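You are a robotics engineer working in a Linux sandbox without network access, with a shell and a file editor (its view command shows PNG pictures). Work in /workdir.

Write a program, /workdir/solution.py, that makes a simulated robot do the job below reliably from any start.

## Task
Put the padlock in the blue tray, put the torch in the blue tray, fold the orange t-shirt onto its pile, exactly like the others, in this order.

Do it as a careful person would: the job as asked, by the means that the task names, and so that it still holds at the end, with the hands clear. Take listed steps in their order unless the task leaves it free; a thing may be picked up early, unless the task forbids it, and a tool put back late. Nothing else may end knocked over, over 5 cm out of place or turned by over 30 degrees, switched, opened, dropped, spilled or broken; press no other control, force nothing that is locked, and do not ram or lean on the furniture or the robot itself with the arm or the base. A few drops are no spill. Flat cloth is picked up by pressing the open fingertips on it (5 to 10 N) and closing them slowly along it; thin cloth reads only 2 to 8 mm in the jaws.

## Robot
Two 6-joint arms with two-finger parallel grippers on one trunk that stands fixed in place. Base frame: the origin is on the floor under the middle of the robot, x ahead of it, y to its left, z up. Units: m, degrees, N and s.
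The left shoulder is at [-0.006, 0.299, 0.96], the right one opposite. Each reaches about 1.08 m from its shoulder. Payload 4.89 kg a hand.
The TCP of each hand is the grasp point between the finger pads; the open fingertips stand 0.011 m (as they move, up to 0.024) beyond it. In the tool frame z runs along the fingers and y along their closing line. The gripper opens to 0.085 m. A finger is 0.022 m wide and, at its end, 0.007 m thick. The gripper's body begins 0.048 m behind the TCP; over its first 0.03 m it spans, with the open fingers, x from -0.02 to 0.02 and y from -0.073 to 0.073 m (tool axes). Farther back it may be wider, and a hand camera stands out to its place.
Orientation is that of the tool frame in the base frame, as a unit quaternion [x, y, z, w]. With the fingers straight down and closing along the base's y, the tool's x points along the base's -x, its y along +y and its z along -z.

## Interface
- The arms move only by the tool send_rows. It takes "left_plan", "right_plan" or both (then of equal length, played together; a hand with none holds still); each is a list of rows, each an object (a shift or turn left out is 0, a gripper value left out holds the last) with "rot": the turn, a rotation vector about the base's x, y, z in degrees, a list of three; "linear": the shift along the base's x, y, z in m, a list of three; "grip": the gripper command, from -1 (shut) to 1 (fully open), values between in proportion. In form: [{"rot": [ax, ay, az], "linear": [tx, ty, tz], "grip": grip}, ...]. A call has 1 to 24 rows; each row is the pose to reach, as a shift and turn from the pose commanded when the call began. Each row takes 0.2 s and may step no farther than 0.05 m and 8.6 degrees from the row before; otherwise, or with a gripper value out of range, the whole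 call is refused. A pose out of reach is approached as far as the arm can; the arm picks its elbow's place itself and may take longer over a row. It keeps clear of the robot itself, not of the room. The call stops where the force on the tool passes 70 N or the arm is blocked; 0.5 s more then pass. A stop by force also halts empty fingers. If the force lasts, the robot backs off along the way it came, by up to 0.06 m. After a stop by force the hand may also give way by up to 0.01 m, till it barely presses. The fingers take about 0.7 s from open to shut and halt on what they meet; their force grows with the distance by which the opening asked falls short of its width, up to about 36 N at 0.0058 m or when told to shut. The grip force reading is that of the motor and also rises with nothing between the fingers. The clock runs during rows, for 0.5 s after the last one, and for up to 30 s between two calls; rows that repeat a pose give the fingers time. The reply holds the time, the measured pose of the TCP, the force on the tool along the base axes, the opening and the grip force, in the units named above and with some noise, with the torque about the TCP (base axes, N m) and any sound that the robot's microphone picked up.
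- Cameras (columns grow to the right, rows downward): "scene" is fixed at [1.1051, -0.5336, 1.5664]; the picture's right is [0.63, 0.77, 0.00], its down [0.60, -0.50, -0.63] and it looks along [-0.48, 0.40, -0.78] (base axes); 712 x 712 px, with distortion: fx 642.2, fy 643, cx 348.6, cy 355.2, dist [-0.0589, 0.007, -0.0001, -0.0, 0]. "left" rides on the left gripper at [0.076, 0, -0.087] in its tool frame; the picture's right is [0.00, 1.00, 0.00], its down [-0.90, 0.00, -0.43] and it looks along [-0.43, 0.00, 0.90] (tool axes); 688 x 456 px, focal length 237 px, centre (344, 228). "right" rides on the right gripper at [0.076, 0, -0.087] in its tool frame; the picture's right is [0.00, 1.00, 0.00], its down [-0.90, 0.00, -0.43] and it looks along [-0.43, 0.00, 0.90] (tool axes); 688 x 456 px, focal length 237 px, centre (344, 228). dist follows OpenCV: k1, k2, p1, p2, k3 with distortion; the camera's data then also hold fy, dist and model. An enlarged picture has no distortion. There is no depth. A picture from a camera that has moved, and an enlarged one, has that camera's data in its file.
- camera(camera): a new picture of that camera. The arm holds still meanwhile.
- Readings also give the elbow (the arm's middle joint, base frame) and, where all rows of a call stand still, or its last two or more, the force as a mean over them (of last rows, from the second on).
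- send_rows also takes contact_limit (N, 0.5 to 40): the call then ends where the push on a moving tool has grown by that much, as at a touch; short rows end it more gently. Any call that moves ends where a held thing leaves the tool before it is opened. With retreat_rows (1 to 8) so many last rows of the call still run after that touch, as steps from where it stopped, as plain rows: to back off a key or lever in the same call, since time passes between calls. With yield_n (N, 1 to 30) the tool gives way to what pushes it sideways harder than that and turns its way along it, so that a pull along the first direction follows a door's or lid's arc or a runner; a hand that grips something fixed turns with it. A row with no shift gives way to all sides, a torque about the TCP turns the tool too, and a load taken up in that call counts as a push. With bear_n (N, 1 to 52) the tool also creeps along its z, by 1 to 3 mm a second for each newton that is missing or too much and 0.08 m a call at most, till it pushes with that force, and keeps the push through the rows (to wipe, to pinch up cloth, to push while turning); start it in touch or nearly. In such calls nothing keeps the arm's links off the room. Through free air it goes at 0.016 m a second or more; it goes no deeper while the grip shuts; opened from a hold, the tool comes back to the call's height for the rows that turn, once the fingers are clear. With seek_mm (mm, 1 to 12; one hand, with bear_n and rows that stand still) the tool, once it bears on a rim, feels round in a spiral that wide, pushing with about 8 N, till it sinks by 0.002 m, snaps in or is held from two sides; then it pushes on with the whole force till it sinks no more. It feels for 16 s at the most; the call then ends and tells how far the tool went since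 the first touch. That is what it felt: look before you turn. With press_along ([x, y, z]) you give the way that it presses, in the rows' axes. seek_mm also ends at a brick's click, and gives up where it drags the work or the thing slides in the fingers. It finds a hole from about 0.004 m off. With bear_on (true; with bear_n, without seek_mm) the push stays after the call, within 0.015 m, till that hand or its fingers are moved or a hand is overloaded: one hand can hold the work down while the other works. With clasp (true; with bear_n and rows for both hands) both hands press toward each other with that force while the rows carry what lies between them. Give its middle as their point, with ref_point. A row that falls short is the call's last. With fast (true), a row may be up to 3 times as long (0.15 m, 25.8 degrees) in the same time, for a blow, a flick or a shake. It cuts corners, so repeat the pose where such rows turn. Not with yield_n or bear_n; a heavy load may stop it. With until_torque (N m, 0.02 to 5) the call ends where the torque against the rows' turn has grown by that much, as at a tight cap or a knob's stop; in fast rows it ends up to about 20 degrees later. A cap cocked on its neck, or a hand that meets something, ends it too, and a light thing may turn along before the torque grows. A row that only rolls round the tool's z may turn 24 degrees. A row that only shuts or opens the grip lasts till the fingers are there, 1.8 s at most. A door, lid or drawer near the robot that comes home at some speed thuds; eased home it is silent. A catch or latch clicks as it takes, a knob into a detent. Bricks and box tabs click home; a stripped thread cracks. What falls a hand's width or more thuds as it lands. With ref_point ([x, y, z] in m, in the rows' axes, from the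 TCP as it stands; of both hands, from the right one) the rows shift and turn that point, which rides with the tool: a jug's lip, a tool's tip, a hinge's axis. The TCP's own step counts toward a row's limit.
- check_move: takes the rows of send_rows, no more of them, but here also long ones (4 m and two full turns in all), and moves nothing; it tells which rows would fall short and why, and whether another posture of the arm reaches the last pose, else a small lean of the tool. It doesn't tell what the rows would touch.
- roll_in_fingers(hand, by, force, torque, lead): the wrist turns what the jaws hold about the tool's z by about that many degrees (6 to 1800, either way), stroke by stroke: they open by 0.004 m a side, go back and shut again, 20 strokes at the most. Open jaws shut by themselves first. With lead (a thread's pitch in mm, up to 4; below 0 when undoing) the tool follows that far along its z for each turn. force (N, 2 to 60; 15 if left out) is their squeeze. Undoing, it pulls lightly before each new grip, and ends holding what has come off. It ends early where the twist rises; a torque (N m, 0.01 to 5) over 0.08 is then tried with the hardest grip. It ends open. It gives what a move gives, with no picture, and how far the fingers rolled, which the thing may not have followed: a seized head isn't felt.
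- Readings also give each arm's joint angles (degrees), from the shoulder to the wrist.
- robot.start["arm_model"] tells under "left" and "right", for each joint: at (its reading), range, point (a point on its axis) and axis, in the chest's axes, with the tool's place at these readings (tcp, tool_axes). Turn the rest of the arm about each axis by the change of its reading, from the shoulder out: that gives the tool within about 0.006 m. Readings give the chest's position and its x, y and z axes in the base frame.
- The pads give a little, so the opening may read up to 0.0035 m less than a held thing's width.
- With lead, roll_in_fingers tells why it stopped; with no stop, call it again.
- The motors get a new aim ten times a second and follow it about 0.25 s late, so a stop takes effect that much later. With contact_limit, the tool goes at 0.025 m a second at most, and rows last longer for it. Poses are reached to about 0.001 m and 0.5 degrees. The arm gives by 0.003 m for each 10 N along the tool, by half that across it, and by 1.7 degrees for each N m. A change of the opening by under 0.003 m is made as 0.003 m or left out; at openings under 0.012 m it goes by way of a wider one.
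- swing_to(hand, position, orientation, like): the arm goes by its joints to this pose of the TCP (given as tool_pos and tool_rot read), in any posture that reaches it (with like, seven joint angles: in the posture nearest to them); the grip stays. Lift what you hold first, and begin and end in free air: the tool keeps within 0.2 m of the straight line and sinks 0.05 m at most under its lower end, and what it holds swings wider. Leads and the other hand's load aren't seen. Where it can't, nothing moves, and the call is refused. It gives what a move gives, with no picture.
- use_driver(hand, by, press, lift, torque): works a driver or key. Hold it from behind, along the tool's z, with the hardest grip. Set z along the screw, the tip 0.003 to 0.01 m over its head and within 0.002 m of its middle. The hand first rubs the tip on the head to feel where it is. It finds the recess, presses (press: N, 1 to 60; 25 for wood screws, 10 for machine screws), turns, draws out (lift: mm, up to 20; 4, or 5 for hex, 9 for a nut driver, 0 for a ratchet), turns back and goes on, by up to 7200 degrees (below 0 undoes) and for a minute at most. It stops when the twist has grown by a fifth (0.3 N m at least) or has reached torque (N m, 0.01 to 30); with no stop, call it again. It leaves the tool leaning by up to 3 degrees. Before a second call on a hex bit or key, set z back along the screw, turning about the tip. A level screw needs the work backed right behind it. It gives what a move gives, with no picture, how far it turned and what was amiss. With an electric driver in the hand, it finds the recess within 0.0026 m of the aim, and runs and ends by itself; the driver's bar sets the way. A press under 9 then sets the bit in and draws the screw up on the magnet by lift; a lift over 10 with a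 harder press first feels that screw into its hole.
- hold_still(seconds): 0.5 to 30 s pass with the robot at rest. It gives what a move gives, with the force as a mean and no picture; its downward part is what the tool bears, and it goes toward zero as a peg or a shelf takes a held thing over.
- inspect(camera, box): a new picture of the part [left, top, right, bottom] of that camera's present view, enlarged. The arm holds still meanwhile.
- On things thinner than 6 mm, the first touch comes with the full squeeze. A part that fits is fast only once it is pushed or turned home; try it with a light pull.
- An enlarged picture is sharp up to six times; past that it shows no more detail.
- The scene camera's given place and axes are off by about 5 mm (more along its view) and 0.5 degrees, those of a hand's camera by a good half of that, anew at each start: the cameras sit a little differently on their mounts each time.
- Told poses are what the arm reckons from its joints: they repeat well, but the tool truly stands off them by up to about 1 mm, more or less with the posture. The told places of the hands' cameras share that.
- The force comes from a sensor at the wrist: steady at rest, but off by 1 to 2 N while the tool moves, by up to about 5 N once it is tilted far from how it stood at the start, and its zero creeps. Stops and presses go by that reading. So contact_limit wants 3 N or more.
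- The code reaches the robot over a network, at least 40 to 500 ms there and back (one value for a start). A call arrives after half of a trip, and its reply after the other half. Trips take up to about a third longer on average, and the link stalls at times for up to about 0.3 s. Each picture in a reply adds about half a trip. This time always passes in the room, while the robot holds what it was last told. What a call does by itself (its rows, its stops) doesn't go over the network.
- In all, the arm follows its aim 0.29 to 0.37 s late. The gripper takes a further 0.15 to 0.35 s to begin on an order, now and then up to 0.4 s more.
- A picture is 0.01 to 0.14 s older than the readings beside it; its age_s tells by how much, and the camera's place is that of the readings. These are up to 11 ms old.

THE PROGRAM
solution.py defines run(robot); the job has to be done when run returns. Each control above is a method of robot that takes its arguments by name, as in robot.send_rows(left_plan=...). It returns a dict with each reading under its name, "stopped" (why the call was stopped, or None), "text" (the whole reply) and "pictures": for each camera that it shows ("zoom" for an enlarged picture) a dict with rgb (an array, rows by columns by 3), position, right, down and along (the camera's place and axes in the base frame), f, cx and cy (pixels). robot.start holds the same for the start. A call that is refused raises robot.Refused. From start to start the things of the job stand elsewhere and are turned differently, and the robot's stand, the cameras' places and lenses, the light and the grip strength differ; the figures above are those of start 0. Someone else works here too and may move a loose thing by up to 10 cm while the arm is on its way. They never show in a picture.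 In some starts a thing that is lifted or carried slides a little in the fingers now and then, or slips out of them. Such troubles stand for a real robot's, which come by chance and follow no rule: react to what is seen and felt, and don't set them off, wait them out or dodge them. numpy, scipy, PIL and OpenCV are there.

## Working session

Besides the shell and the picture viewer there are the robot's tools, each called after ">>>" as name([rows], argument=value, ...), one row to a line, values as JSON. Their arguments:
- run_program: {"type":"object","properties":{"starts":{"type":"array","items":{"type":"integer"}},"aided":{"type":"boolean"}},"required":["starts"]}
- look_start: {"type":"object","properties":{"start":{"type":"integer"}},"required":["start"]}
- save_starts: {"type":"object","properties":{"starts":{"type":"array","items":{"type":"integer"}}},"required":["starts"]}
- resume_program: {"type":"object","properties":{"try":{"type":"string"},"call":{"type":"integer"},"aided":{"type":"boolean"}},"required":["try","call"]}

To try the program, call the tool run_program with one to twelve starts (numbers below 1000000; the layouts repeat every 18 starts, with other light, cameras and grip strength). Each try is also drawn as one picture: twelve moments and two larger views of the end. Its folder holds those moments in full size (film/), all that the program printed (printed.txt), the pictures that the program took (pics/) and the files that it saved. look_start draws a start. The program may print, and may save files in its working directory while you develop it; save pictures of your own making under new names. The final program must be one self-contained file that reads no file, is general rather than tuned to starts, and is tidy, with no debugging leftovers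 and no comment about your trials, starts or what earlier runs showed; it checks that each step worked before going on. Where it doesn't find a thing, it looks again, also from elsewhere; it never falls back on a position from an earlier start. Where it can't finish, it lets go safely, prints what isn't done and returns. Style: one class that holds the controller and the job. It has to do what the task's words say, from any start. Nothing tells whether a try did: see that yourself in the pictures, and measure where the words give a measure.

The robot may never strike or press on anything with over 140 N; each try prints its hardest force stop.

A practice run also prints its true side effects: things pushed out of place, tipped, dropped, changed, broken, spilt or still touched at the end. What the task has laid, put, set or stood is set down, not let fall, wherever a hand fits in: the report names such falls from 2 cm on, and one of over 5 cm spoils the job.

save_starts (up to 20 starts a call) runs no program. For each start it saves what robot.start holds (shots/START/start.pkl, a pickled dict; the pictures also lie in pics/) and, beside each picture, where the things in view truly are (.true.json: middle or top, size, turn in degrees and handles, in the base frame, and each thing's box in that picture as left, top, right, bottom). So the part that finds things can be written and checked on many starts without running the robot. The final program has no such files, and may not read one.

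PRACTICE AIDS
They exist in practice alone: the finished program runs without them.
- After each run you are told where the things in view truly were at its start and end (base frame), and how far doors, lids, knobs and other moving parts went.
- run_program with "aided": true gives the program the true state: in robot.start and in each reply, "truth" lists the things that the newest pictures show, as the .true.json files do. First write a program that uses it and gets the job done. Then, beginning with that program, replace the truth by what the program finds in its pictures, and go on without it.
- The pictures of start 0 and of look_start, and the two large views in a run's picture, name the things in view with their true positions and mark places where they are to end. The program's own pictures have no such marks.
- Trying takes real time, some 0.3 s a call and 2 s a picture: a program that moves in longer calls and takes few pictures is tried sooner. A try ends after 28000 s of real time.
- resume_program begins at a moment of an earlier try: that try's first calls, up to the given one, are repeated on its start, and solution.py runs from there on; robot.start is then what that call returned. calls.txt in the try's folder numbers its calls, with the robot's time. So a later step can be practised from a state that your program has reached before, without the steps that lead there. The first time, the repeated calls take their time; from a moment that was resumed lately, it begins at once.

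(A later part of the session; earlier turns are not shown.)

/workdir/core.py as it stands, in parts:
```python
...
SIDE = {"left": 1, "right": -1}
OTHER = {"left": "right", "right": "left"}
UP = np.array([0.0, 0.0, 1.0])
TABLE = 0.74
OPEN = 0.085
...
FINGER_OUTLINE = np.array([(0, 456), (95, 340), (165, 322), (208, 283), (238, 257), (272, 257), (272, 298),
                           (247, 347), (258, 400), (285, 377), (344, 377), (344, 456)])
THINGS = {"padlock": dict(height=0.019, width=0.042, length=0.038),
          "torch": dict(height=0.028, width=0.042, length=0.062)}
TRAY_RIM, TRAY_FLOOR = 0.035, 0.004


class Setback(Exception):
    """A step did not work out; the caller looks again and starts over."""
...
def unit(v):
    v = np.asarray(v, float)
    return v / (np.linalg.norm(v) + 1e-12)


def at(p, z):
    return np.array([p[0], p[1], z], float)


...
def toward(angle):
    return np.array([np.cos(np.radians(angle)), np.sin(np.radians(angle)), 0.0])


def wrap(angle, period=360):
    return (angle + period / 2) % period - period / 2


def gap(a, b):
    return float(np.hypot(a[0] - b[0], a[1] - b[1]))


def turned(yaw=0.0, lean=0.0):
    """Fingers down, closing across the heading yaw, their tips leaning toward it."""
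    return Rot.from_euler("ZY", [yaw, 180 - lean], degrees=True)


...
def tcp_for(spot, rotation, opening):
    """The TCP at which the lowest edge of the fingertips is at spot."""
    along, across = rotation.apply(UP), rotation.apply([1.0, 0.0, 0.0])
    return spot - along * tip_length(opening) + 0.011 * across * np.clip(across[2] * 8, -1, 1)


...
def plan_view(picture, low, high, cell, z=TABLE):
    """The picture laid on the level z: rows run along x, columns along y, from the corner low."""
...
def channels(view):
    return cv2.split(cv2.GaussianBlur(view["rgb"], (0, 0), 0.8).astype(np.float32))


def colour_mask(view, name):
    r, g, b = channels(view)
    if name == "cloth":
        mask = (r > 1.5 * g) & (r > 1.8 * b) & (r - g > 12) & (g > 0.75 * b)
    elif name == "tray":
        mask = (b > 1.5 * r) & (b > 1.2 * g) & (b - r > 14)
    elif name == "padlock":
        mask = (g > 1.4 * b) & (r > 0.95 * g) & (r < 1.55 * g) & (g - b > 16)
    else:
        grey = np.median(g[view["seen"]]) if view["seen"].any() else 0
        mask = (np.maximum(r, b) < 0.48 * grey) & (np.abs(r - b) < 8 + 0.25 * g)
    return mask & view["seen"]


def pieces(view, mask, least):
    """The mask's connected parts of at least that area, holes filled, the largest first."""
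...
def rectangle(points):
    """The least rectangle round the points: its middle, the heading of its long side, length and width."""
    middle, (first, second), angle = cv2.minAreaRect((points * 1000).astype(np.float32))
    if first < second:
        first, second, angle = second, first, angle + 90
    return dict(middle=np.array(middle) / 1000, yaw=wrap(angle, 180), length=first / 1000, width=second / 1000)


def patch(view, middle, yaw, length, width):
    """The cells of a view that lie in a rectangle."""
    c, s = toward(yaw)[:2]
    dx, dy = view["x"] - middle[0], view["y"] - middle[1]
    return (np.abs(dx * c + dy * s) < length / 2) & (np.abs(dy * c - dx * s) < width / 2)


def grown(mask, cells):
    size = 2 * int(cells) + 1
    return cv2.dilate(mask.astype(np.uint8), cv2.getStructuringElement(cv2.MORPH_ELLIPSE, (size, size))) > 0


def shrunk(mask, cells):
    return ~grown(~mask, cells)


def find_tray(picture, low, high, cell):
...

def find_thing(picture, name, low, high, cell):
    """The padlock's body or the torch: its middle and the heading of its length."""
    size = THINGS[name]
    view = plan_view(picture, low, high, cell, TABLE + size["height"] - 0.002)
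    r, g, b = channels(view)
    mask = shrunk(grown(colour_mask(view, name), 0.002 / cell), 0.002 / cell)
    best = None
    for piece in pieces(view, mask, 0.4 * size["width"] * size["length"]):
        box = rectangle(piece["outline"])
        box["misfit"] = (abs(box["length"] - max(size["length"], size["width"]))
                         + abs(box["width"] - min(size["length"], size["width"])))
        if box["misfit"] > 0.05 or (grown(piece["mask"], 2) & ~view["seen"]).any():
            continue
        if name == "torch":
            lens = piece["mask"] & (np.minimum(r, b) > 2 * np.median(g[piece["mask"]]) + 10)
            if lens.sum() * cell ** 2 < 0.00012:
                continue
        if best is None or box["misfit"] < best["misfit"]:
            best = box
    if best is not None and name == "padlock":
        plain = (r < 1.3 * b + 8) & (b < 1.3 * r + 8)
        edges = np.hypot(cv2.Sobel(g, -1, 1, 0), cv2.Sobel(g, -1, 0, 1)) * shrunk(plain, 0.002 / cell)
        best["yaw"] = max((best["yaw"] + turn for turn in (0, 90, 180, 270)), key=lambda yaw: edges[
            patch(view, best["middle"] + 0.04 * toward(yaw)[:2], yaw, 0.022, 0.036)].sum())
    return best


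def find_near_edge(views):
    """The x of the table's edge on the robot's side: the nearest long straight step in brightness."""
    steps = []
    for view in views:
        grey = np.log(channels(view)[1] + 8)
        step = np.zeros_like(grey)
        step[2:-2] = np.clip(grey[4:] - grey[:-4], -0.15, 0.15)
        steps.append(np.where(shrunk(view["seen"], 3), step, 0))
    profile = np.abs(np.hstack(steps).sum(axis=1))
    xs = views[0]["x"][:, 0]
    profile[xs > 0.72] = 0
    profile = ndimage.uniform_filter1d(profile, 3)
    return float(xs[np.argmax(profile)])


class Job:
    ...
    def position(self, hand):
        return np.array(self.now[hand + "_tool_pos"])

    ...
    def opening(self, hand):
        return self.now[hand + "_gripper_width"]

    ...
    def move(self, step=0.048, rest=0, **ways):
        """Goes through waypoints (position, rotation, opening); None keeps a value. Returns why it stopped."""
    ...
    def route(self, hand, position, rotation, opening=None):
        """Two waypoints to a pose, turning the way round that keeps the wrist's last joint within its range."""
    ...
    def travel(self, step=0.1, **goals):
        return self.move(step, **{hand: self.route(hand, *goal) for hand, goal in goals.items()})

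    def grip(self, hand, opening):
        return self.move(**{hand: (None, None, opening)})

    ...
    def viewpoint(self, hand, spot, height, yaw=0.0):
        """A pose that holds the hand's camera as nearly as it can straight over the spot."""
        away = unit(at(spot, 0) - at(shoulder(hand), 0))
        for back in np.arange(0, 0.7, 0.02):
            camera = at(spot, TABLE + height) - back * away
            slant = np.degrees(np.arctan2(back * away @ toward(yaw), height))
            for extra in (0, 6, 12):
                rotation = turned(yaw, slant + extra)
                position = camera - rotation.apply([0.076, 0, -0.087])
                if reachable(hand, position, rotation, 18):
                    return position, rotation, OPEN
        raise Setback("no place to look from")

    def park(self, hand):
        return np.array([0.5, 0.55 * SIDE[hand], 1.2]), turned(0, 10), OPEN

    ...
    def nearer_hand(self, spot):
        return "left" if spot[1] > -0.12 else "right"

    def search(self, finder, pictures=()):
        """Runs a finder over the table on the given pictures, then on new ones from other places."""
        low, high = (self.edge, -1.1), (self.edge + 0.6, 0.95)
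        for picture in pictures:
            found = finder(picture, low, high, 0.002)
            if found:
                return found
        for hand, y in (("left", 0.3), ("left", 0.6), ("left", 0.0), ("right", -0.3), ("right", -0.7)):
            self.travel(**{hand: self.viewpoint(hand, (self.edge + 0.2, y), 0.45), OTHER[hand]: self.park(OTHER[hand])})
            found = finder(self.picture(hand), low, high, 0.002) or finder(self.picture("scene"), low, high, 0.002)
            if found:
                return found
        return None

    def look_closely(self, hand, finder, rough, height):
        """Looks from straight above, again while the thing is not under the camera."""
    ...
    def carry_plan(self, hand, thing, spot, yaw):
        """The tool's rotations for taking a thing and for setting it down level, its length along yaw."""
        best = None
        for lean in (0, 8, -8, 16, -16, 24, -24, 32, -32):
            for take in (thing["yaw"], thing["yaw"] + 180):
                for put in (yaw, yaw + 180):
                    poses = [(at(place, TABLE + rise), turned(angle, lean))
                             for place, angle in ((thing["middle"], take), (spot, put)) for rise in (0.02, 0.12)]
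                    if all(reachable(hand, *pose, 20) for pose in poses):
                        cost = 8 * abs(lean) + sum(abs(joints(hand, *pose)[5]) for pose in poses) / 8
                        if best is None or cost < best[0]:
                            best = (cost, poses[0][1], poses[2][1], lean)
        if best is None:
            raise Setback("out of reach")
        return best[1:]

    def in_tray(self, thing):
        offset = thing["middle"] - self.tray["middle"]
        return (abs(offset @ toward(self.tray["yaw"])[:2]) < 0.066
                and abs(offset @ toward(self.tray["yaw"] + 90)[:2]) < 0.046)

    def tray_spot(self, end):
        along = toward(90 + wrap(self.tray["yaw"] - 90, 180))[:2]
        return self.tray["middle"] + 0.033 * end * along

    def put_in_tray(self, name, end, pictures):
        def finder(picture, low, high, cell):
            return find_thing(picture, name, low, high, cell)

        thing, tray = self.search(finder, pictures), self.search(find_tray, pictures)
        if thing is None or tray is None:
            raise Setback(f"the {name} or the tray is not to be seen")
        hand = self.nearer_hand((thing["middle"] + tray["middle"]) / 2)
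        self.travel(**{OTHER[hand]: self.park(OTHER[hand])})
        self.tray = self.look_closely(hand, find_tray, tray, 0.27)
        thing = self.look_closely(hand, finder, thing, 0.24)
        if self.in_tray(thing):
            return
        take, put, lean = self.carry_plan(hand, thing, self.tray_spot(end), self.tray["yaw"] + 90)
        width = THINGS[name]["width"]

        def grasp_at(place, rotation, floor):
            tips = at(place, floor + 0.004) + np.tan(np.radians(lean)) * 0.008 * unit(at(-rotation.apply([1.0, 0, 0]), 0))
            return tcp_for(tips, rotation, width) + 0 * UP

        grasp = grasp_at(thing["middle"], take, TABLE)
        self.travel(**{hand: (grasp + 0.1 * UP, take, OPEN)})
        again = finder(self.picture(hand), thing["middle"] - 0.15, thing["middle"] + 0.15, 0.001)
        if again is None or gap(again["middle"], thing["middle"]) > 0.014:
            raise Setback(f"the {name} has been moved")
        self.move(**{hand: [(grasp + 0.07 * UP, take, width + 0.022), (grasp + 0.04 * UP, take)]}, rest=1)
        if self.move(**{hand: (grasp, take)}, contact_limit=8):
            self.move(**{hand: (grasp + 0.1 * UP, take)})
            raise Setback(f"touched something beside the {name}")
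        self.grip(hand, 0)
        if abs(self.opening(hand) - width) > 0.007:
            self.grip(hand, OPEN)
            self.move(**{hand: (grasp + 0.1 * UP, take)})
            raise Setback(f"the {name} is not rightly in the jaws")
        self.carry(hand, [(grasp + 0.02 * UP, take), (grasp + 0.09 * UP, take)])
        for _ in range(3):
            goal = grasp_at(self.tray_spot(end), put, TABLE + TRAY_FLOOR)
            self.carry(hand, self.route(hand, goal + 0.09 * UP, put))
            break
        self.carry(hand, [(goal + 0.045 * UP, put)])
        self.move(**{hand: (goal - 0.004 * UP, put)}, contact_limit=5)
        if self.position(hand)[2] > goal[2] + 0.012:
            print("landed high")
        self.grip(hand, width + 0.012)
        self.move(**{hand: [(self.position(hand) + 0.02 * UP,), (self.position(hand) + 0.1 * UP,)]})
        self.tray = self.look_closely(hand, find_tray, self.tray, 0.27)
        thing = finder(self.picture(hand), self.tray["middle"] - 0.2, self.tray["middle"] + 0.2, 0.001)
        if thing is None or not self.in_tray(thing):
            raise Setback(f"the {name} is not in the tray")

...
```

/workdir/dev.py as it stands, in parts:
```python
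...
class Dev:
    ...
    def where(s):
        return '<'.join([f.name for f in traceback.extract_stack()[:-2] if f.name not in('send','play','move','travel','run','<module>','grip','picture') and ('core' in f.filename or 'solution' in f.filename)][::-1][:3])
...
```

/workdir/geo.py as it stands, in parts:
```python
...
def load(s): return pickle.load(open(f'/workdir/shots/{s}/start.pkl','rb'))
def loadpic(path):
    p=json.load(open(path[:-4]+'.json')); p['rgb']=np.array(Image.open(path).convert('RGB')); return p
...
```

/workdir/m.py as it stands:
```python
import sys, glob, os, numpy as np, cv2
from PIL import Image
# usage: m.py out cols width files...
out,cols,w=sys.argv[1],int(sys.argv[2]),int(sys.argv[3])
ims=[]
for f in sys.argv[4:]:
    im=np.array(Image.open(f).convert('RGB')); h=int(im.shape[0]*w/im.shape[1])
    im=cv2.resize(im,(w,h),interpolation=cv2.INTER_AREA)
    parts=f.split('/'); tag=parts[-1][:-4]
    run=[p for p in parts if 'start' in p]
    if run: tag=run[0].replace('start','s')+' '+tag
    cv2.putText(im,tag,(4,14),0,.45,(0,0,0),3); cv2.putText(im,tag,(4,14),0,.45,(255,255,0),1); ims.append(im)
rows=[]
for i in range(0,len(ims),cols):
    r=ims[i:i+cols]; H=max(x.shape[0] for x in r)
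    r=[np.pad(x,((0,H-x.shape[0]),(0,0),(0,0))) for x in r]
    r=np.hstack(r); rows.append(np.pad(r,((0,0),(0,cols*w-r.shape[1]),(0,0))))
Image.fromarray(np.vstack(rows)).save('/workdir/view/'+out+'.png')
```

```bash
cd /workdir/runs; for s in 0 7 2 4 10; do echo == $s; cut -c1-130 005_start$s/log.txt | grep -n -B4 -m1 SETBACK; done; grep -B3 -A1 "SETBACK" 005_start1/log.txt | cut -c1-200 | head -12
```

```text
== 0
4-edge 0.6000000000000002
5-[    9] t=3.7 put_in_tray n=2 | r [0.5, -0.55, 1.2] F[0.0, 0.3, -0.3] w85.3
6-[   13] t=5.6 look_closely<put_in_tray n=6 | l [0.928, 0.017, 0.955] F[1.1, -0.9, 0.9] w85.3
7-   pic 007_left.png look_closely<put_in_tray [[0.783, -0.343, 0.742], [0.907, -0.405, 0.741], [0.797, -0.472, 0.743], [0.857, -0.3
8:SETBACK lost sight of it
== 7
36-   pic 039_scene.png search<put_in_tray [[0.682, -0.235, 0.742], [0.811, -0.287, 0.741], [0.707, -0.363, 0.743], [0.754, -0.214, 0
37-[   63] t=53.8 search<put_in_tray n=6 | l [0.499, 0.551, 1.201] F[1.3, -0.1, 0.0] w85.2 | r [0.776, -0.7, 1.104] F[-0.2, -0.1, 0.1
38-   pic 041_right.png search<put_in_tray [[0.682, -0.235, 0.742], [0.811, -0.287, 0.741], [0.707, -0.363, 0.743], [0.754, -0.214, 0
39-   pic 042_scene.png search<put_in_tray [[0.682, -0.235, 0.742], [0.811, -0.287, 0.741], [0.707, -0.363, 0.743], [0.754, -0.214, 0
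40:SETBACK the torch or the tray is not to be seen
== 2
30-[   49] t=37.9 look_closely<put_in_tray n=2 | l [0.787, 0.035, 0.892] F[0.1, 0.1, 0.3] w85.1
31-   pic 035_left.png look_closely<put_in_tray [[0.687, -0.105, 0.742], [0.813, -0.163, 0.741], [0.706, -0.234, 0.743], [0.761, -0.0
32-[   52] t=40.1 put_in_tray n=4 | l [0.712, 0.032, 0.866] F[0.3, 0.1, 0.0] w85.1
33-   pic 037_left.png put_in_tray [[0.687, -0.105, 0.742], [0.813, -0.163, 0.741], [0.706, -0.234, 0.743], [0.761, -0.087, 0.741]] [
34:SETBACK the torch has been moved
== 4
13-[   19] t=18.1 put_in_tray n=1 | l [0.674, 0.218, 0.765] F[0.0, 0.0, 0.6] w64.4
14-[   21] t=20.2 put_in_tray n=1 | l [0.675, 0.218, 0.765] F[-0.1, -0.0, 0.5] w0.0
15-[   23] t=22.2 put_in_tray n=1 | l [0.675, 0.218, 0.765] F[-0.1, -0.1, 0.5] w85.1
16-[   24] t=23.9 put_in_tray n=3 | l [0.675, 0.219, 0.866] F[-0.4, -0.3, -0.5] w85.1
17:SETBACK the padlock is not rightly in the jaws
== 10
12-[   18] t=12.4 put_in_tray n=3 | l [0.596, 0.526, 0.806] F[0.3, 0.2, -0.1] w64.4
13-[   21] t=14.6 put_in_tray n=1 | l [0.596, 0.526, 0.777] F[0.9, -0.1, 1.8] w64.4
14-     !! ["stopped in row 1 (left hand): the force on the tool changed by as much as was asked; the commanded pose now lies on the 
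15-[   22] t=15.8 put_in_tray n=2 | l [0.596, 0.527, 0.865] F[-0.4, -0.1, -0.2] w64.4
16:SETBACK touched something beside the padlock
[   45] t=20.0 carry<put_in_tray n=3 | l [0.557, 0.165, 0.855] F[-0.4, -0.3, -1.3] w42.2
[   49] t=21.9 carry<put_in_tray n=10 | l [0.684, 0.266, 0.858] F[-0.2, -0.1, 0.6] w12.6
     !! ['stopped in row 7 (left hand): the held thing left the tool; the commanded pose is now the measured one']
SETBACK it slipped out of the jaws
[   54] t=23.4 search<put_in_tray n=4 | l [0.778, 0.3, 1.103] F[-0.8, 0.4, 0.3] w85.1 | r [0.5, -0.55, 1.2] F[-0.2, 0.2, 0.5] w85.1
--
[   87] t=39.5 carry<put_in_tray n=3 | l [0.646, 0.254, 0.856] F[-0.4, 0.1, 0.8] w29.6
     !! ['stopped in row 3 (left hand): the held thing left the tool; the commanded pose is now the measured one']
[   92] t=41.0 carry<put_in_tray n=4 | l [0.767, 0.334, 0.859] F[0.2, -0.1, 0.8] w0.0
SETBACK it slipped out of the jaws
[   96] t=42.7 search<put_in_tray n=4 | l [0.778, 0.3, 1.104] F[-1.0, -0.1, 1.0] w84.7 | r [0.5, -0.551, 1.2] F[-0.2, -0.7, 0.5] w85.1
```

```bash
cd /workdir/runs; python3 ../m.py a 3 560 005_start0/pics/007_left.png 005_start7/pics/001_left.png 005_start7/pics/002_left.png 005_start7/pics/003_left.png 005_start2/pics/035_left.png 005_start2/pics/037_left.png 005_start4/pics/009_left.png 005_start4/pics/011_left.png 2>&1 | tail -1; ls 005_start7/pics/*png | head -12; ls 005_start4/pics/*png | head -12;  ls 005_start10/pics/*png | head -12; head -14 005_start4/log.txt | cut -c1-150; head -14 005_start10/log.txt | cut -c1-150
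```

```text
FileNotFoundError: [Errno 2] No such file or directory: '005_start7/pics/001_left.png'
005_start7/pics/000_left.png
005_start7/pics/000_right.png
005_start7/pics/000_scene.png
005_start7/pics/002_left.png
005_start7/pics/003_right.png
005_start7/pics/007_left.png
005_start7/pics/009_left.png
005_start7/pics/012_left.png
005_start7/pics/026_left.png
005_start7/pics/027_left.png
005_start7/pics/029_left.png
005_start7/pics/030_scene.png
005_start4/pics/000_left.png
005_start4/pics/000_right.png
005_start4/pics/000_scene.png
005_start4/pics/002_left.png
005_start4/pics/003_right.png
005_start4/pics/007_left.png
005_start4/pics/009_left.png
005_start4/pics/012_left.png
005_start4/pics/021_left.png
005_start4/pics/023_left.png
005_start4/pics/027_left.png
005_start4/pics/029_left.png
005_start10/pics/000_left.png
005_start10/pics/000_right.png
005_start10/pics/000_scene.png
005_start10/pics/002_left.png
005_start10/pics/003_right.png
005_start10/pics/007_left.png
005_start10/pics/009_left.png
005_start10/pics/011_left.png
005_start10/pics/018_left.png
005_start10/pics/020_left.png
005_start10/pics/023_left.png
005_start10/pics/026_left.png
[    2] t=1.8 survey n=4 | l [0.6, 0.3, 1.33] F[-0.1, 0.0, 0.3] w85.1 | r [0.6, -0.501, 1.33] F[0.2, -0.7, 0.1] w85.1
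   pic 002_left.png survey [[0.737, -0.271, 0.742], [0.866, -0.32, 0.741], [0.765, -0.399, 0.743], [0.808, -0.248, 0.741]] [0.999, -0.371, 0.749] 0.13
   pic 003_right.png survey [[0.737, -0.271, 0.742], [0.866, -0.32, 0.741], [0.765, -0.399, 0.743], [0.808, -0.248, 0.741]] [0.999, -0.371, 0.749] 0.1
edge 0.5525000000000002
[    6] t=4.7 put_in_tray n=2 | r [0.5, -0.549, 1.201] F[0.3, -0.3, 0.8] w85.1
[    9] t=7.8 look_closely<put_in_tray n=6 | l [0.893, 0.149, 0.924] F[-0.2, -0.3, -0.3] w85.1
   pic 007_left.png look_closely<put_in_tray [[0.737, -0.271, 0.742], [0.866, -0.32, 0.741], [0.765, -0.399, 0.743], [0.808, -0.248, 0.741]] [0.999, -
[   12] t=10.1 look_closely<put_in_tray n=2 | l [0.752, 0.22, 0.894] F[-0.4, -0.4, 0.1] w85.1
   pic 009_left.png look_closely<put_in_tray [[0.737, -0.271, 0.742], [0.866, -0.32, 0.741], [0.765, -0.399, 0.743], [0.808, -0.248, 0.741]] [0.999, -
[   14] t=13.1 put_in_tray n=2 | l [0.675, 0.218, 0.864] F[0.2, -0.1, 0.5] w85.1
   pic 012_left.png put_in_tray [[0.737, -0.271, 0.742], [0.866, -0.32, 0.741], [0.765, -0.399, 0.743], [0.808, -0.248, 0.741]] [0.999, -0.371, 0.749]
[   18] t=15.4 put_in_tray n=3 | l [0.675, 0.219, 0.806] F[-0.2, -0.1, 0.1] w64.4
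[   19] t=18.1 put_in_tray n=1 | l [0.674, 0.218, 0.765] F[0.0, 0.0, 0.6] w64.4
[   21] t=20.2 put_in_tray n=1 | l [0.675, 0.218, 0.765] F[-0.1, -0.0, 0.5] w0.0
[    3] t=2.8 survey n=6 | l [0.599, 0.301, 1.33] F[0.5, -0.1, -0.1] w85.2 | r [0.601, -0.499, 1.33] F[-1.0, 0.8, -0.2] w85.2
   pic 002_left.png survey [[0.659, -0.007, 0.742], [0.778, -0.078, 0.741], [0.664, -0.138, 0.743], [0.734, 0.002, 0.741]] [0.899, -0.153, 0.749] 0.13
   pic 003_right.png survey [[0.659, -0.007, 0.742], [0.778, -0.078, 0.741], [0.664, -0.138, 0.743], [0.734, 0.002, 0.741]] [0.899, -0.153, 0.749] 0.1
edge 0.45000000000000007
[    8] t=4.3 put_in_tray n=2 | r [0.5, -0.55, 1.2] F[-0.5, 1.3, 0.0] w85.2
[   10] t=6.5 look_closely<put_in_tray n=6 | l [0.719, 0.294, 0.923] F[0.1, 0.6, -0.2] w85.2
   pic 007_left.png look_closely<put_in_tray [[0.659, -0.007, 0.742], [0.778, -0.078, 0.741], [0.664, -0.138, 0.743], [0.734, 0.002, 0.741]] [0.899, -
[   13] t=8.9 look_closely<put_in_tray n=4 | l [0.672, 0.525, 0.892] F[-0.1, -0.5, -0.2] w85.2
   pic 009_left.png look_closely<put_in_tray [[0.659, -0.007, 0.742], [0.778, -0.078, 0.741], [0.664, -0.138, 0.743], [0.734, 0.002, 0.741]] [0.899, -
[   16] t=11.0 put_in_tray n=6 | l [0.596, 0.526, 0.866] F[0.6, 0.6, 0.4] w85.2
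   pic 011_left.png put_in_tray [[0.659, -0.007, 0.742], [0.778, -0.078, 0.741], [0.664, -0.138, 0.743], [0.734, 0.002, 0.741]] [0.899, -0.153, 0.749]
[   18] t=12.4 put_in_tray n=3 | l [0.596, 0.526, 0.806] F[0.3, 0.2, -0.1] w64.4
[   21] t=14.6 put_in_tray n=1 | l [0.596, 0.526, 0.777] F[0.9, -0.1, 1.8] w64.4
     !! ["stopped in row 1 (left hand): the force on the tool changed by as much as was asked; the commanded pose now lies on the row's line, as far a
```

```bash
cd /workdir/runs; python3 ../m.py a 3 560 005_start0/pics/007_left.png 005_start7/pics/002_left.png 005_start7/pics/029_left.png 005_start2/pics/035_left.png 005_start2/pics/037_left.png 005_start4/pics/012_left.png 005_start4/pics/021_left.png 005_start10/pics/011_left.png 005_start10/pics/018_left.png
```

```text
(no output)
```

View /workdir/view/a.png

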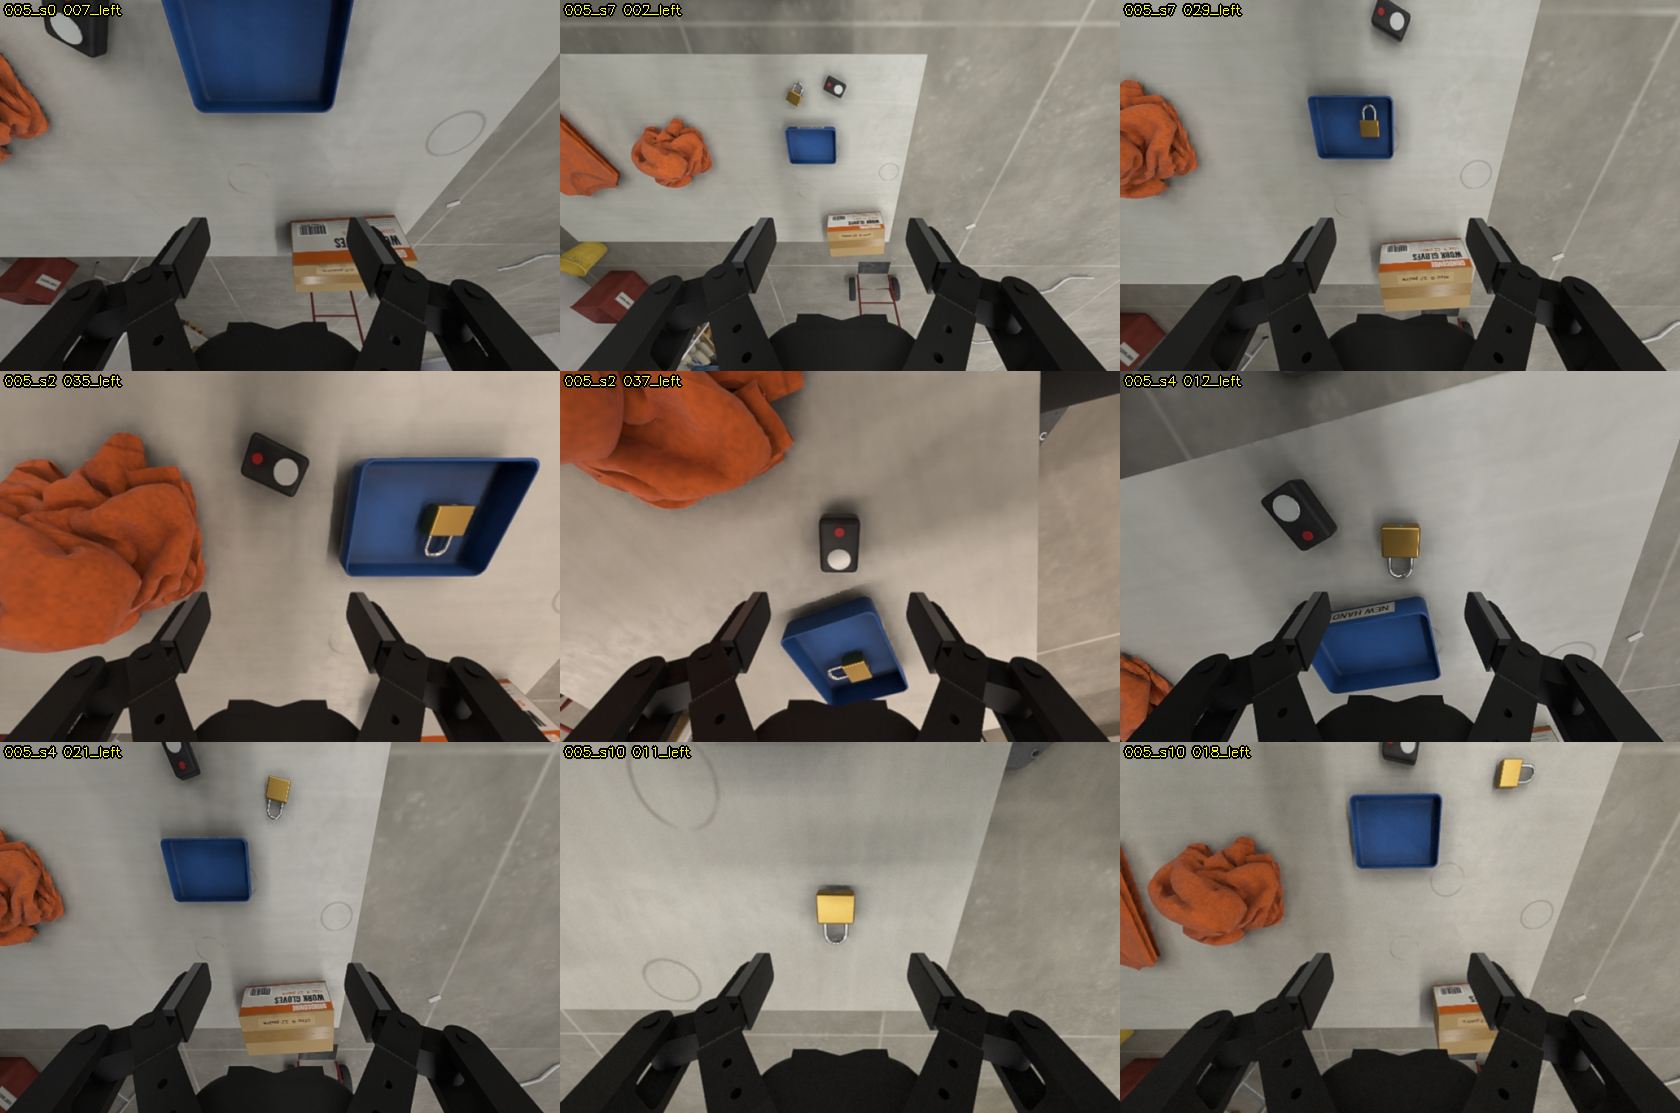

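```bash
cd /workdir; python3 - <<'E'
import re
s=open('core.py').read()
a=s.index('def find_thing'); b=s.index('def find_near_edge')
s=s[:a]+'''def refit_tray(picture, tray):
    """The tray's place from a picture that shows only a part of it, or None if it shows too little."""
    view = plan_view(picture, tray["middle"] - 0.24, tray["middle"] + 0.24, 0.002, TABLE + TRAY_RIM)
    blue = colour_mask(view, "tray")
    for piece in pieces(view, blue, 0.002):
        blue |= piece["mask"]
    votes = np.where(blue, 1, -1).astype(np.float32) * view["seen"]
    middle = np.array(votes.shape) // 2
    best = (0.003 / 0.002 ** 2, None)
    for turn in (0, -3, 3, -6, 6, -10, 10, -15, 15, -21, 21, -28, 28):
        shape = patch(view, view["low"] + middle * 0.002, tray["yaw"] + turn, 0.17, 0.13)
        shape = shape[middle[0] - 55:middle[0] + 56, middle[1] - 55:middle[1] + 56]
        score = cv2.matchTemplate(votes, shape.astype(np.float32), cv2.TM_CCORR)
        rows, columns = np.indices(score.shape) + 55
        score -= 2 * np.hypot(rows - middle[0], columns - middle[1]) + 6 * abs(turn)
        index = np.unravel_index(np.argmax(score), score.shape)
        if score[index] > best[0]:
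            best = (score[index], dict(tray, middle=view["low"] + (np.array(index) + 55) * 0.002, yaw=tray["yaw"] + turn))
    return best[1]


def find_thing(picture, name, low, high, cell):
    """The padlock's body or the torch: its middle and the heading of its length."""
    size = THINGS[name]
    view = plan_view(picture, low, high, cell, TABLE + size["height"] - 0.002)
    r, g, b = channels(view)
    mask = colour_mask(view, name)
    if name == "torch":
        mask &= ~grown(colour_mask(view, "tray"), 1)
    mask = shrunk(grown(mask, 0.003 / cell), 0.003 / cell)
    best = None
    for piece in pieces(view, mask, 0.3 * size["width"] * size["length"]):
        box = rectangle(piece["outline"])
        box["misfit"] = (abs(box["length"] - max(size["length"], size["width"]))
                         + abs(box["width"] - min(size["length"], size["width"])))
        if box["misfit"] > 0.05 or (grown(piece["mask"], 2) & ~view["seen"]).any():
            continue
        if name == "torch":
            inside = patch(view, box["middle"], box["yaw"], 0.8 * box["length"], 0.7 * box["width"])
            lens = inside & (np.minimum(r, b) > 2 * np.percentile(g[inside], 25) + 10)
            if lens.sum() * cell ** 2 < 0.00012:
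                box["misfit"] += 0.03
        if box["misfit"] < (0.05 if best is None else best["misfit"]):
            best = box
    if best is not None and name == "padlock":
        brass = grown(mask, 0.003 / cell)
        glints = np.abs(np.log(r + 10) - cv2.medianBlur(np.log(r + 10), 5))
        edges = np.hypot(cv2.Sobel(r, -1, 1, 0), cv2.Sobel(r, -1, 0, 1)) * ~brass
        best["yaw"] = max((best["yaw"] + turn for turn in (0, 90, 180, 270)), key=lambda yaw: np.percentile(edges[
            patch(view, best["middle"] + 0.036 * toward(yaw)[:2], yaw, 0.022, 0.034)], 60))
    return best


'''+s[b:]
s=s.replace("        glints = np.abs(np.log(r + 10) - cv2.medianBlur(np.log(r + 10), 5))\n","")
s=s.replace("mask = (np.maximum(r, b) < 0.48 * grey) & (np.abs(r - b) < 8 + 0.25 * g)","mask = (g < 0.55 * grey) & (np.abs(r - b) < 8 + 0.25 * g)")
s=s.replace("grey = np.median(g[view[\"seen\"]]) if view[\"seen\"].any() else 0","plain = view[\"seen\"] & (np.abs(r - b) < 0.25 * g)\n        grey = np.percentile(g[plain], 60) if plain.any() else 0")
s=s.replace('''            for extra in (0, 6, 12):
                rotation = turned(yaw, slant + extra)''','''            for extra in (-8, -3):
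                rotation = turned(yaw, slant + extra)''')
a=s.index('    def put_in_tray')
s=s[:a]+'''    def put_in_tray(self, name, end, pictures):
        def finder(picture, low, high, cell):
            return find_thing(picture, name, low, high, cell)

        thing, tray = self.search(finder, pictures), self.search(find_tray, pictures)
        if thing is None or tray is None:
            raise Setback(f"the {name} or the tray is not to be seen")
        hand = self.nearer_hand((thing["middle"] + tray["middle"]) / 2)
        if self.position(OTHER[hand])[1] * SIDE[hand] > -0.4:
            self.travel(**{OTHER[hand]: self.park(OTHER[hand])})
        self.tray = self.look_closely(hand, find_tray, tray, 0.3)
        thing = self.look_closely(hand, finder, thing, 0.24)
        if self.in_tray(thing):
            return
        take, put = self.carry_plan(hand, thing, self.tray_spot(end), self.tray["yaw"] + 90)
        self.pick_up(hand, name, thing, take, finder)
        self.set_down(hand, name, end, put, (put * take.inv()).apply(toward(thing["yaw"]))[:2])
        self.travel(**{hand: self.viewpoint(hand, self.tray["middle"], 0.3)})
        picture = self.picture(hand)
        self.tray = refit_tray(picture, self.tray) or self.tray
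        thing = finder(picture, self.tray["middle"] - 0.2, self.tray["middle"] + 0.2, 0.001)
        if thing is None or not self.in_tray(thing):
            raise Setback(f"the {name} is not in the tray")

    def grasp_point(self, name, place, rotation, floor):
        """The TCP for holding a thing that lies at place, with the fingertips just clear of its floor."""
        along = rotation.apply(UP)
        height = tcp_for(at(place, floor + 0.004), rotation, THINGS[name]["width"])[2]
        middle = at(place, floor + THINGS[name]["height"] / 2 + 0.002)
        return middle + along * (height - middle[2]) / along[2]

    def pick_up(self, hand, name, thing, take, finder):
        width = THINGS[name]["width"]
        grasp = self.grasp_point(name, thing["middle"], take, TABLE)
        self.travel(**{hand: (grasp + 0.07 * UP, take, OPEN)})
        again = finder(self.picture(hand), thing["middle"] - 0.15, thing["middle"] + 0.15, 0.001)
        if again is None or gap(again["middle"], thing["middle"]) > 0.012:
            raise Setback(f"the {name} has been moved")
        self.move(**{hand: [(grasp + 0.05 * UP, take, width + 0.022), (grasp + 0.032 * UP, take)]}, rest=1)
        touched = self.move(**{hand: (grasp, take)}, contact_limit=6)
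        if not touched:
            self.grip(hand, 0)
        if touched or abs(self.opening(hand) - width) > 0.007:
            self.move(**{hand: [(None, None, width + 0.022), (grasp + 0.1 * UP, take)]})
            raise Setback(f"the {name} did not come between the jaws")
        self.carry(hand, name, [(grasp + 0.02 * UP, take), (grasp + CARRY * UP, take)])

    def set_down(self, hand, name, end, put, pointing):
        """Carries the thing just over the tray's rim, checks where the tray is now, and lowers it to a touch."""
        for _ in range(4):
            place = self.tray_spot(end) - THINGS[name]["overhang"] * pointing
            goal = self.grasp_point(name, place, put, TABLE + TRAY_FLOOR)
            self.carry(hand, name, self.route(hand, goal + (CARRY - TRAY_FLOOR) * UP, put))
            tray = refit_tray(self.picture(hand), self.tray) or self.tray_from_afar(OTHER[hand])
            if gap(tray["middle"], self.tray["middle"]) < 0.008 and abs(wrap(tray["yaw"] - self.tray["yaw"], 180)) < 5:
                break
            twist = Rot.from_euler("z", wrap(tray["yaw"] - self.tray["yaw"], 180), degrees=True)
            put, pointing, self.tray = twist * put, twist.apply(at(pointing, 0))[:2], tray
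        self.move(**{hand: (goal - 0.004 * UP, put)}, contact_limit=5)
        if self.opening(hand) > 0.02 and self.position(hand)[2] > goal[2] + 0.018:
            self.move(**{hand: (self.position(hand) + 0.006 * UP,)})
            inward = unit(at(self.tray["middle"] - place, 0))
            self.move(**{hand: (self.position(hand) + 0.012 * inward,)})
            self.move(**{hand: (goal + 0.012 * inward - 0.004 * UP, put)}, contact_limit=5)
        here = self.position(hand)
        self.move(**{hand: [(None, None, THINGS[name]["width"] + 0.012), (), (here + 0.02 * UP,), (here + 0.1 * UP,)]})

    def tray_from_afar(self, hand):
        tray = find_tray(self.picture("scene"), self.tray["middle"] - 0.3, self.tray["middle"] + 0.3, 0.002)
        return tray or self.tray

    def carry(self, hand, name, way):
        self.move(**{hand: way})
        if self.now["stopped"] or self.opening(hand) < THINGS[name]["width"] - 0.01:
            if self.opening(hand) > THINGS[name]["width"] - 0.01:
                self.move(**{hand: (self.position(hand) - CARRY * UP,)}, contact_limit=5)
            self.move(**{hand: [(None, None, THINGS[name]["width"] + 0.015), (self.position(hand) + 0.1 * UP,)]})
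            raise Setback(f"the {name} slipped out of the jaws")
'''
s=s.replace('best = (cost, poses[0][1], poses[2][1], lean)','best = (cost, poses[0][1], poses[2][1])')
s=s.replace('length=0.038)','length=0.038, overhang=0.015)').replace('length=0.062)','length=0.062, overhang=0.0)').replace('TRAY_RIM, TRAY_FLOOR = 0.035, 0.004','TRAY_RIM, TRAY_FLOOR = 0.035, 0.004\nCARRY = 0.046')
open('core.py','w').write(s)
E
cat > t1.py <<'E'
from core import *
import geo, json, glob, re
def lp(f):
    p=geo.loadpic(f)
    for k in ('position','right','down','along'): p[k]=np.array(p[k])
    if 'scene' not in f:
        clear=np.ones((456,688),np.uint8); cv2.fillPoly(clear,[FINGER_OUTLINE],0); cv2.fillPoly(clear,[np.array([688,0])+FINGER_OUTLINE*(-1,1)],0); p['clear']=clear
    return p
if __name__=='__main__':
  for s in [0,1,2,4,6,7,9,10,13,14,15,16]:
    T={}
    for c in ['scene','left','right']:
        for th in json.load(open(f'shots/{s}/pics/000_{c}.true.json'))['things']: T[th['name']]=th
    out=[]
    for f in sorted(glob.glob(f'runs/005_start{s}/pics/*left.png'))[1:9]:
        p=lp(f); o=''
        for n in ('padlock','torch'):
            t=T[n]['centre']; near=p['position'][2]<1.15
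            r=find_thing(p,n,np.array(t[:2])-.22,np.array(t[:2])+.22,.001) if near else find_thing(p,n,(0.45,-1.1),(1.1,.95),.002)
            if n=='padlock': t=np.array(t)-.015*toward(T[n]['yaw']+90)
            o+='-' if r is None else f"{gap(r['middle'],t)*1000:.0f}/{wrap(r['yaw']-T[n]['yaw']-90,360 if n=='padlock' else 180):.0f}"
            o+=','
        out.append(o)
    print(s,*out,sep=' | ')
E
python3 t1.py
```

```text
0 | 3/3,7/1, | -,-, | -,7/-1, | -,6/1, | -,-, | -,6/1, | -,6/0, | -,-,
1 | 6/-0,5/0, | -,-, | 4/0,7/0, | 6/0,4/2, | 126/-88,54/56, | 126/-88,-, | -,-, | 126/-88,-,
2 | 2/2,7/0, | -,-, | 1/0,11/1, | 2/0,-, | 190/-43,-, | 190/-43,-, | 189/-43,5/-3, | 190/-43,-,
4 | 1/-1,1/-0, | -,-, | 2/-0,-, | 2/-0,4/-1, | 76/0,-, | 76/-1,-, | -,-, | 76/-0,-,
6 | 4/1,4/0, | -,-, | 3/1,-, | 2/-0,-, | -,-, | -,-, | -,-, | -,6/0,
7 | 3/-1,2/-1, | -,-, | 3/0,9/0, | 1/0,7/0, | 177/30,-, | 177/30,-, | 176/30,-, | 178/30,-,
9 | 1/6,4/-1, | -,-, | 2/0,5/-1, | 1/-0,-, | -,-, | -,-, | -,-, | -,2/-1,
10 | 7/1,4/-0, | 10/1,-, | 6/1,-, | 8/1,-, | 60/1,-, | 61/1,-, | -,-, | 59/1,12/-1,
13 | 4/4,4/1, | -,-, | 4/0,-, | 1/0,-, | 162/4,-, | 162/4,-, | 161/4,-, | -,3/-1,
14 | 2/1,3/-2, | -,-, | 2/-0,7/-2, | 2/-0,8/0, | 204/-30,-, | 204/-30,-, | 204/-30,5/-2, | 204/-30,-,Traceback (most recent call last):
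  File "/workdir/t1.py", line 19, in <module>
    r=find_thing(p,n,np.array(t[:2])-.22,np.array(t[:2])+.22,.001) if near else find_thing(p,n,(0.45,-1.1),(1.1,.95),.002)
      ~~~~~~~~~~^^^^^^^^^^^^^^^^^^^^^^^^^^^^^^^^^^^^^^^^^^^^^^^^^^
  File "/workdir/core.py", line 238, in find_thing
    best["yaw"] = max((best["yaw"] + turn for turn in (0, 90, 180, 270)), key=lambda yaw: np.percentile(edges[
                  ~~~^^^^^^^^^^^^^^^^^^^^^^^^^^^^^^^^^^^^^^^^^^^^^^^^^^^^^^^^^^^^^^^^^^^^^^^^^^^^^^^^^^^^^^^^^
        patch(view, best["middle"] + 0.036 * toward(yaw)[:2], yaw, 0.022, 0.034)], 60))
        ^^^^^^^^^^^^^^^^^^^^^^^^^^^^^^^^^^^^^^^^^^^^^^^^^^^^^^^^^^^^^^^^^^^^^^^^^^^^^^^
  File "/workdir/core.py", line 238, in <lambda>
    best["yaw"] = max((best["yaw"] + turn for turn in (0, 90, 180, 270)), key=lambda yaw: np.percentile(edges[
                                                                                          ~~~~~~~~~~~~~^^^^^^^
        patch(view, best["middle"] + 0.036 * toward(yaw)[:2], yaw, 0.022, 0.034)], 60))
        ^^^^^^^^^^^^^^^^^^^^^^^^^^^^^^^^^^^^^^^^^^^^^^^^^^^^^^^^^^^^^^^^^^^^^^^^^^^^^^
    return _quantile_unchecked(
        a, q, axis, out, overwrite_input, method, keepdims, weights)
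    return _ureduce(a,
                    func=_quantile_ureduce_func,
    ...<5 lines>...
                    overwrite_input=overwrite_input,
                    method=method)
    r = func(a, **kwargs)
    result = _quantile(arr,
                       quantiles=q,
    ...<2 lines>...
                       out=out,
                       weights=wgt)
    slices_having_nans = np.isnan(arr[-1, ...])
                                  ~~~^^^^^^^^^
IndexError: index -1 is out of bounds for axis 0 with size 0
```

```bash
cd /workdir; python3 - <<'E'
s=open('core.py').read()
s=s.replace('''        if box["misfit"] > 0.05 or (grown(piece["mask"], 2) & ~view["seen"]).any():
            continue''','''        inside = np.all(box["middle"] > view["low"] + 0.03) and np.all(box["middle"] < np.array(high) - 0.03)
        if box["misfit"] > 0.05 or not inside or (grown(piece["mask"], 2) & ~view["seen"]).any():
            continue''')
s=s.replace('''            inside = patch(view, box["middle"], box["yaw"], 0.8 * box["length"], 0.7 * box["width"])
            lens = inside & (np.minimum(r, b) > 2 * np.percentile(g[inside], 25) + 10)''','''            top = patch(view, box["middle"], box["yaw"], 0.8 * box["length"], 0.7 * box["width"])
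            lens = top & (np.minimum(r, b) > 2 * np.percentile(g[top], 25) + 10)''')
s=s.replace('low, high = (self.edge, -1.1), (self.edge + 0.6, 0.95)','low, high = (self.edge - 0.02, -1.1), (self.edge + 0.6, 0.95)')
s=s.replace('''def find_near_edge''','''def find_pile(picture, low, high, cell):
    """The folded pile: the place where a rectangle of its size covers smooth cloth and has bare table round it."""
    view = plan_view(picture, low, high, cell, TABLE + PILE_HEIGHT)
    cloth = colour_mask(view, "cloth")
    shade = np.log(channels(view)[0] + 10)
    rough = cv2.blur(np.abs(shade - cv2.blur(shade, (5, 5))) * shrunk(cloth, 3), (5, 5)) > 0.02
    inner = np.where(cloth, np.where(rough, -0.5, 1), -1).astype(np.float32) * view["seen"]
    outer = (view["seen"] & ~cloth).astype(np.float32)
    reach = int(0.27 / cell)
    inner, outer = (cv2.copyMakeBorder(votes, *[reach] * 4, cv2.BORDER_CONSTANT) for votes in (inner, outer))
    steps = np.arange(-reach, reach + 1) * cell
    stencil = dict(zip("xy", np.meshgrid(steps, steps, indexing="ij")))
    best = (0.7 * PILE_LENGTH * PILE_WIDTH / cell ** 2, None)
    for yaw in range(-90, 90, 5):
        body = patch(stencil, (0, 0), yaw, PILE_LENGTH, PILE_WIDTH)
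        rim = patch(stencil, (0, 0), yaw, PILE_LENGTH + 0.06, PILE_WIDTH + 0.06) & ~body
        score = (cv2.matchTemplate(inner, body.astype(np.float32), cv2.TM_CCORR)
                 + cv2.matchTemplate(outer, rim.astype(np.float32), cv2.TM_CCORR) / 2)
        index = np.unravel_index(np.argmax(score), score.shape)
        if score[index] > best[0]:
            best = (score[index], dict(middle=view["low"] + np.array(index) * cell, yaw=float(yaw),
                                       length=PILE_LENGTH, width=PILE_WIDTH))
    return best[1]


def corners(box):
    along, across = toward(box["yaw"])[:2] * box["length"] / 2, toward(box["yaw"] + 90)[:2] * box["width"] / 2
    return box["middle"] + np.array([along + across, along - across, -along - across, -along + across])


def find_near_edge''')
s=s.replace('CARRY = 0.046','CARRY = 0.046\nPILE_LENGTH, PILE_WIDTH, PILE_HEIGHT = 0.35, 0.28, 0.03')
open('core.py','w').write(s)
E
cat > t2.py <<'E'
from t1 import *
from PIL import Image
import time
ims=[]
for s in [0,1,2,4,6,7,9,10,13,14,15,16]:
    p=lp(f'runs/005_start{s}/pics/003_right.png'); t0=time.time()
    b=find_pile(p,(0.4,-1.25),(1.25,0.2),0.005); dt=time.time()-t0
    tr=find_tray(lp(f'runs/005_start{s}/pics/002_left.png'),(0.4,-1),(1.1,.95),.002)
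    c=corners(b); print(s,b['middle'].round(2),b['yaw'],'gap',round(corners(tr)[:,1].min(),2),round(c[:,1].max(),2),round(corners(tr)[:,1].min()-c[:,1].max(),2),'near-left',c[np.argmax(c[:,1]-c[:,0])].round(2),round(dt,2))
    v=plan_view(p,b['middle']-.3,b['middle']+.3,.002,0.77); im=v['rgb'].copy()
    cv2.polylines(im,[((c-v['low'])/.002)[:,::-1].astype(np.int32)],True,(0,255,0),1); ims.append(im[::-1,::-1][:300,:300])
Image.fromarray(np.vstack([np.hstack(ims[i:i+6]) for i in (0,6)])).save('view/a.png')
E
python3 t2.py
```

```text
0 [ 0.84 -0.91] 10.0 gap -0.09 -0.74 0.65 near-left [ 0.64 -0.8 ] 0.11
1 [ 0.76 -0.56] 20.0 gap 0.21 -0.37 0.59 near-left [ 0.55 -0.49] 0.1
2 [ 0.75 -0.74] 15.0 gap 0.12 -0.56 0.68 near-left [ 0.54 -0.65] 0.1
4 [ 0.88 -0.72] 20.0 gap 0.06 -0.52 0.59 near-left [ 0.67 -0.64] 0.1
6 [ 0.83 -0.78] -5.0 gap 0.07 -0.63 0.69 near-left [ 0.67 -0.63] 0.1
7 [ 0.79 -0.74] 15.0 gap 0.12 -0.56 0.68 near-left [ 0.58 -0.65] 0.1
9 [ 0.82 -0.4 ] 15.0 gap 0.31 -0.21 0.53 near-left [ 0.61 -0.31] 0.1
10 [ 0.78 -0.46] -10.0 gap 0.21 -0.3 0.51 near-left [ 0.63 -0.3 ] 0.1
13 [ 0.78 -0.68] -5.0 gap 0.07 -0.53 0.59 near-left [ 0.62 -0.53] 0.1
14 [ 0.95 -0.4 ] 5.0 gap 0.32 -0.25 0.56 near-left [ 0.76 -0.28] 0.1
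15 [ 0.83 -0.55] 5.0 gap 0.31 -0.4 0.71 near-left [ 0.64 -0.43] 0.1
16 [ 0.92 -0.39] -5.0 gap 0.41 -0.24 0.65 near-left [ 0.76 -0.24] 0.1
```

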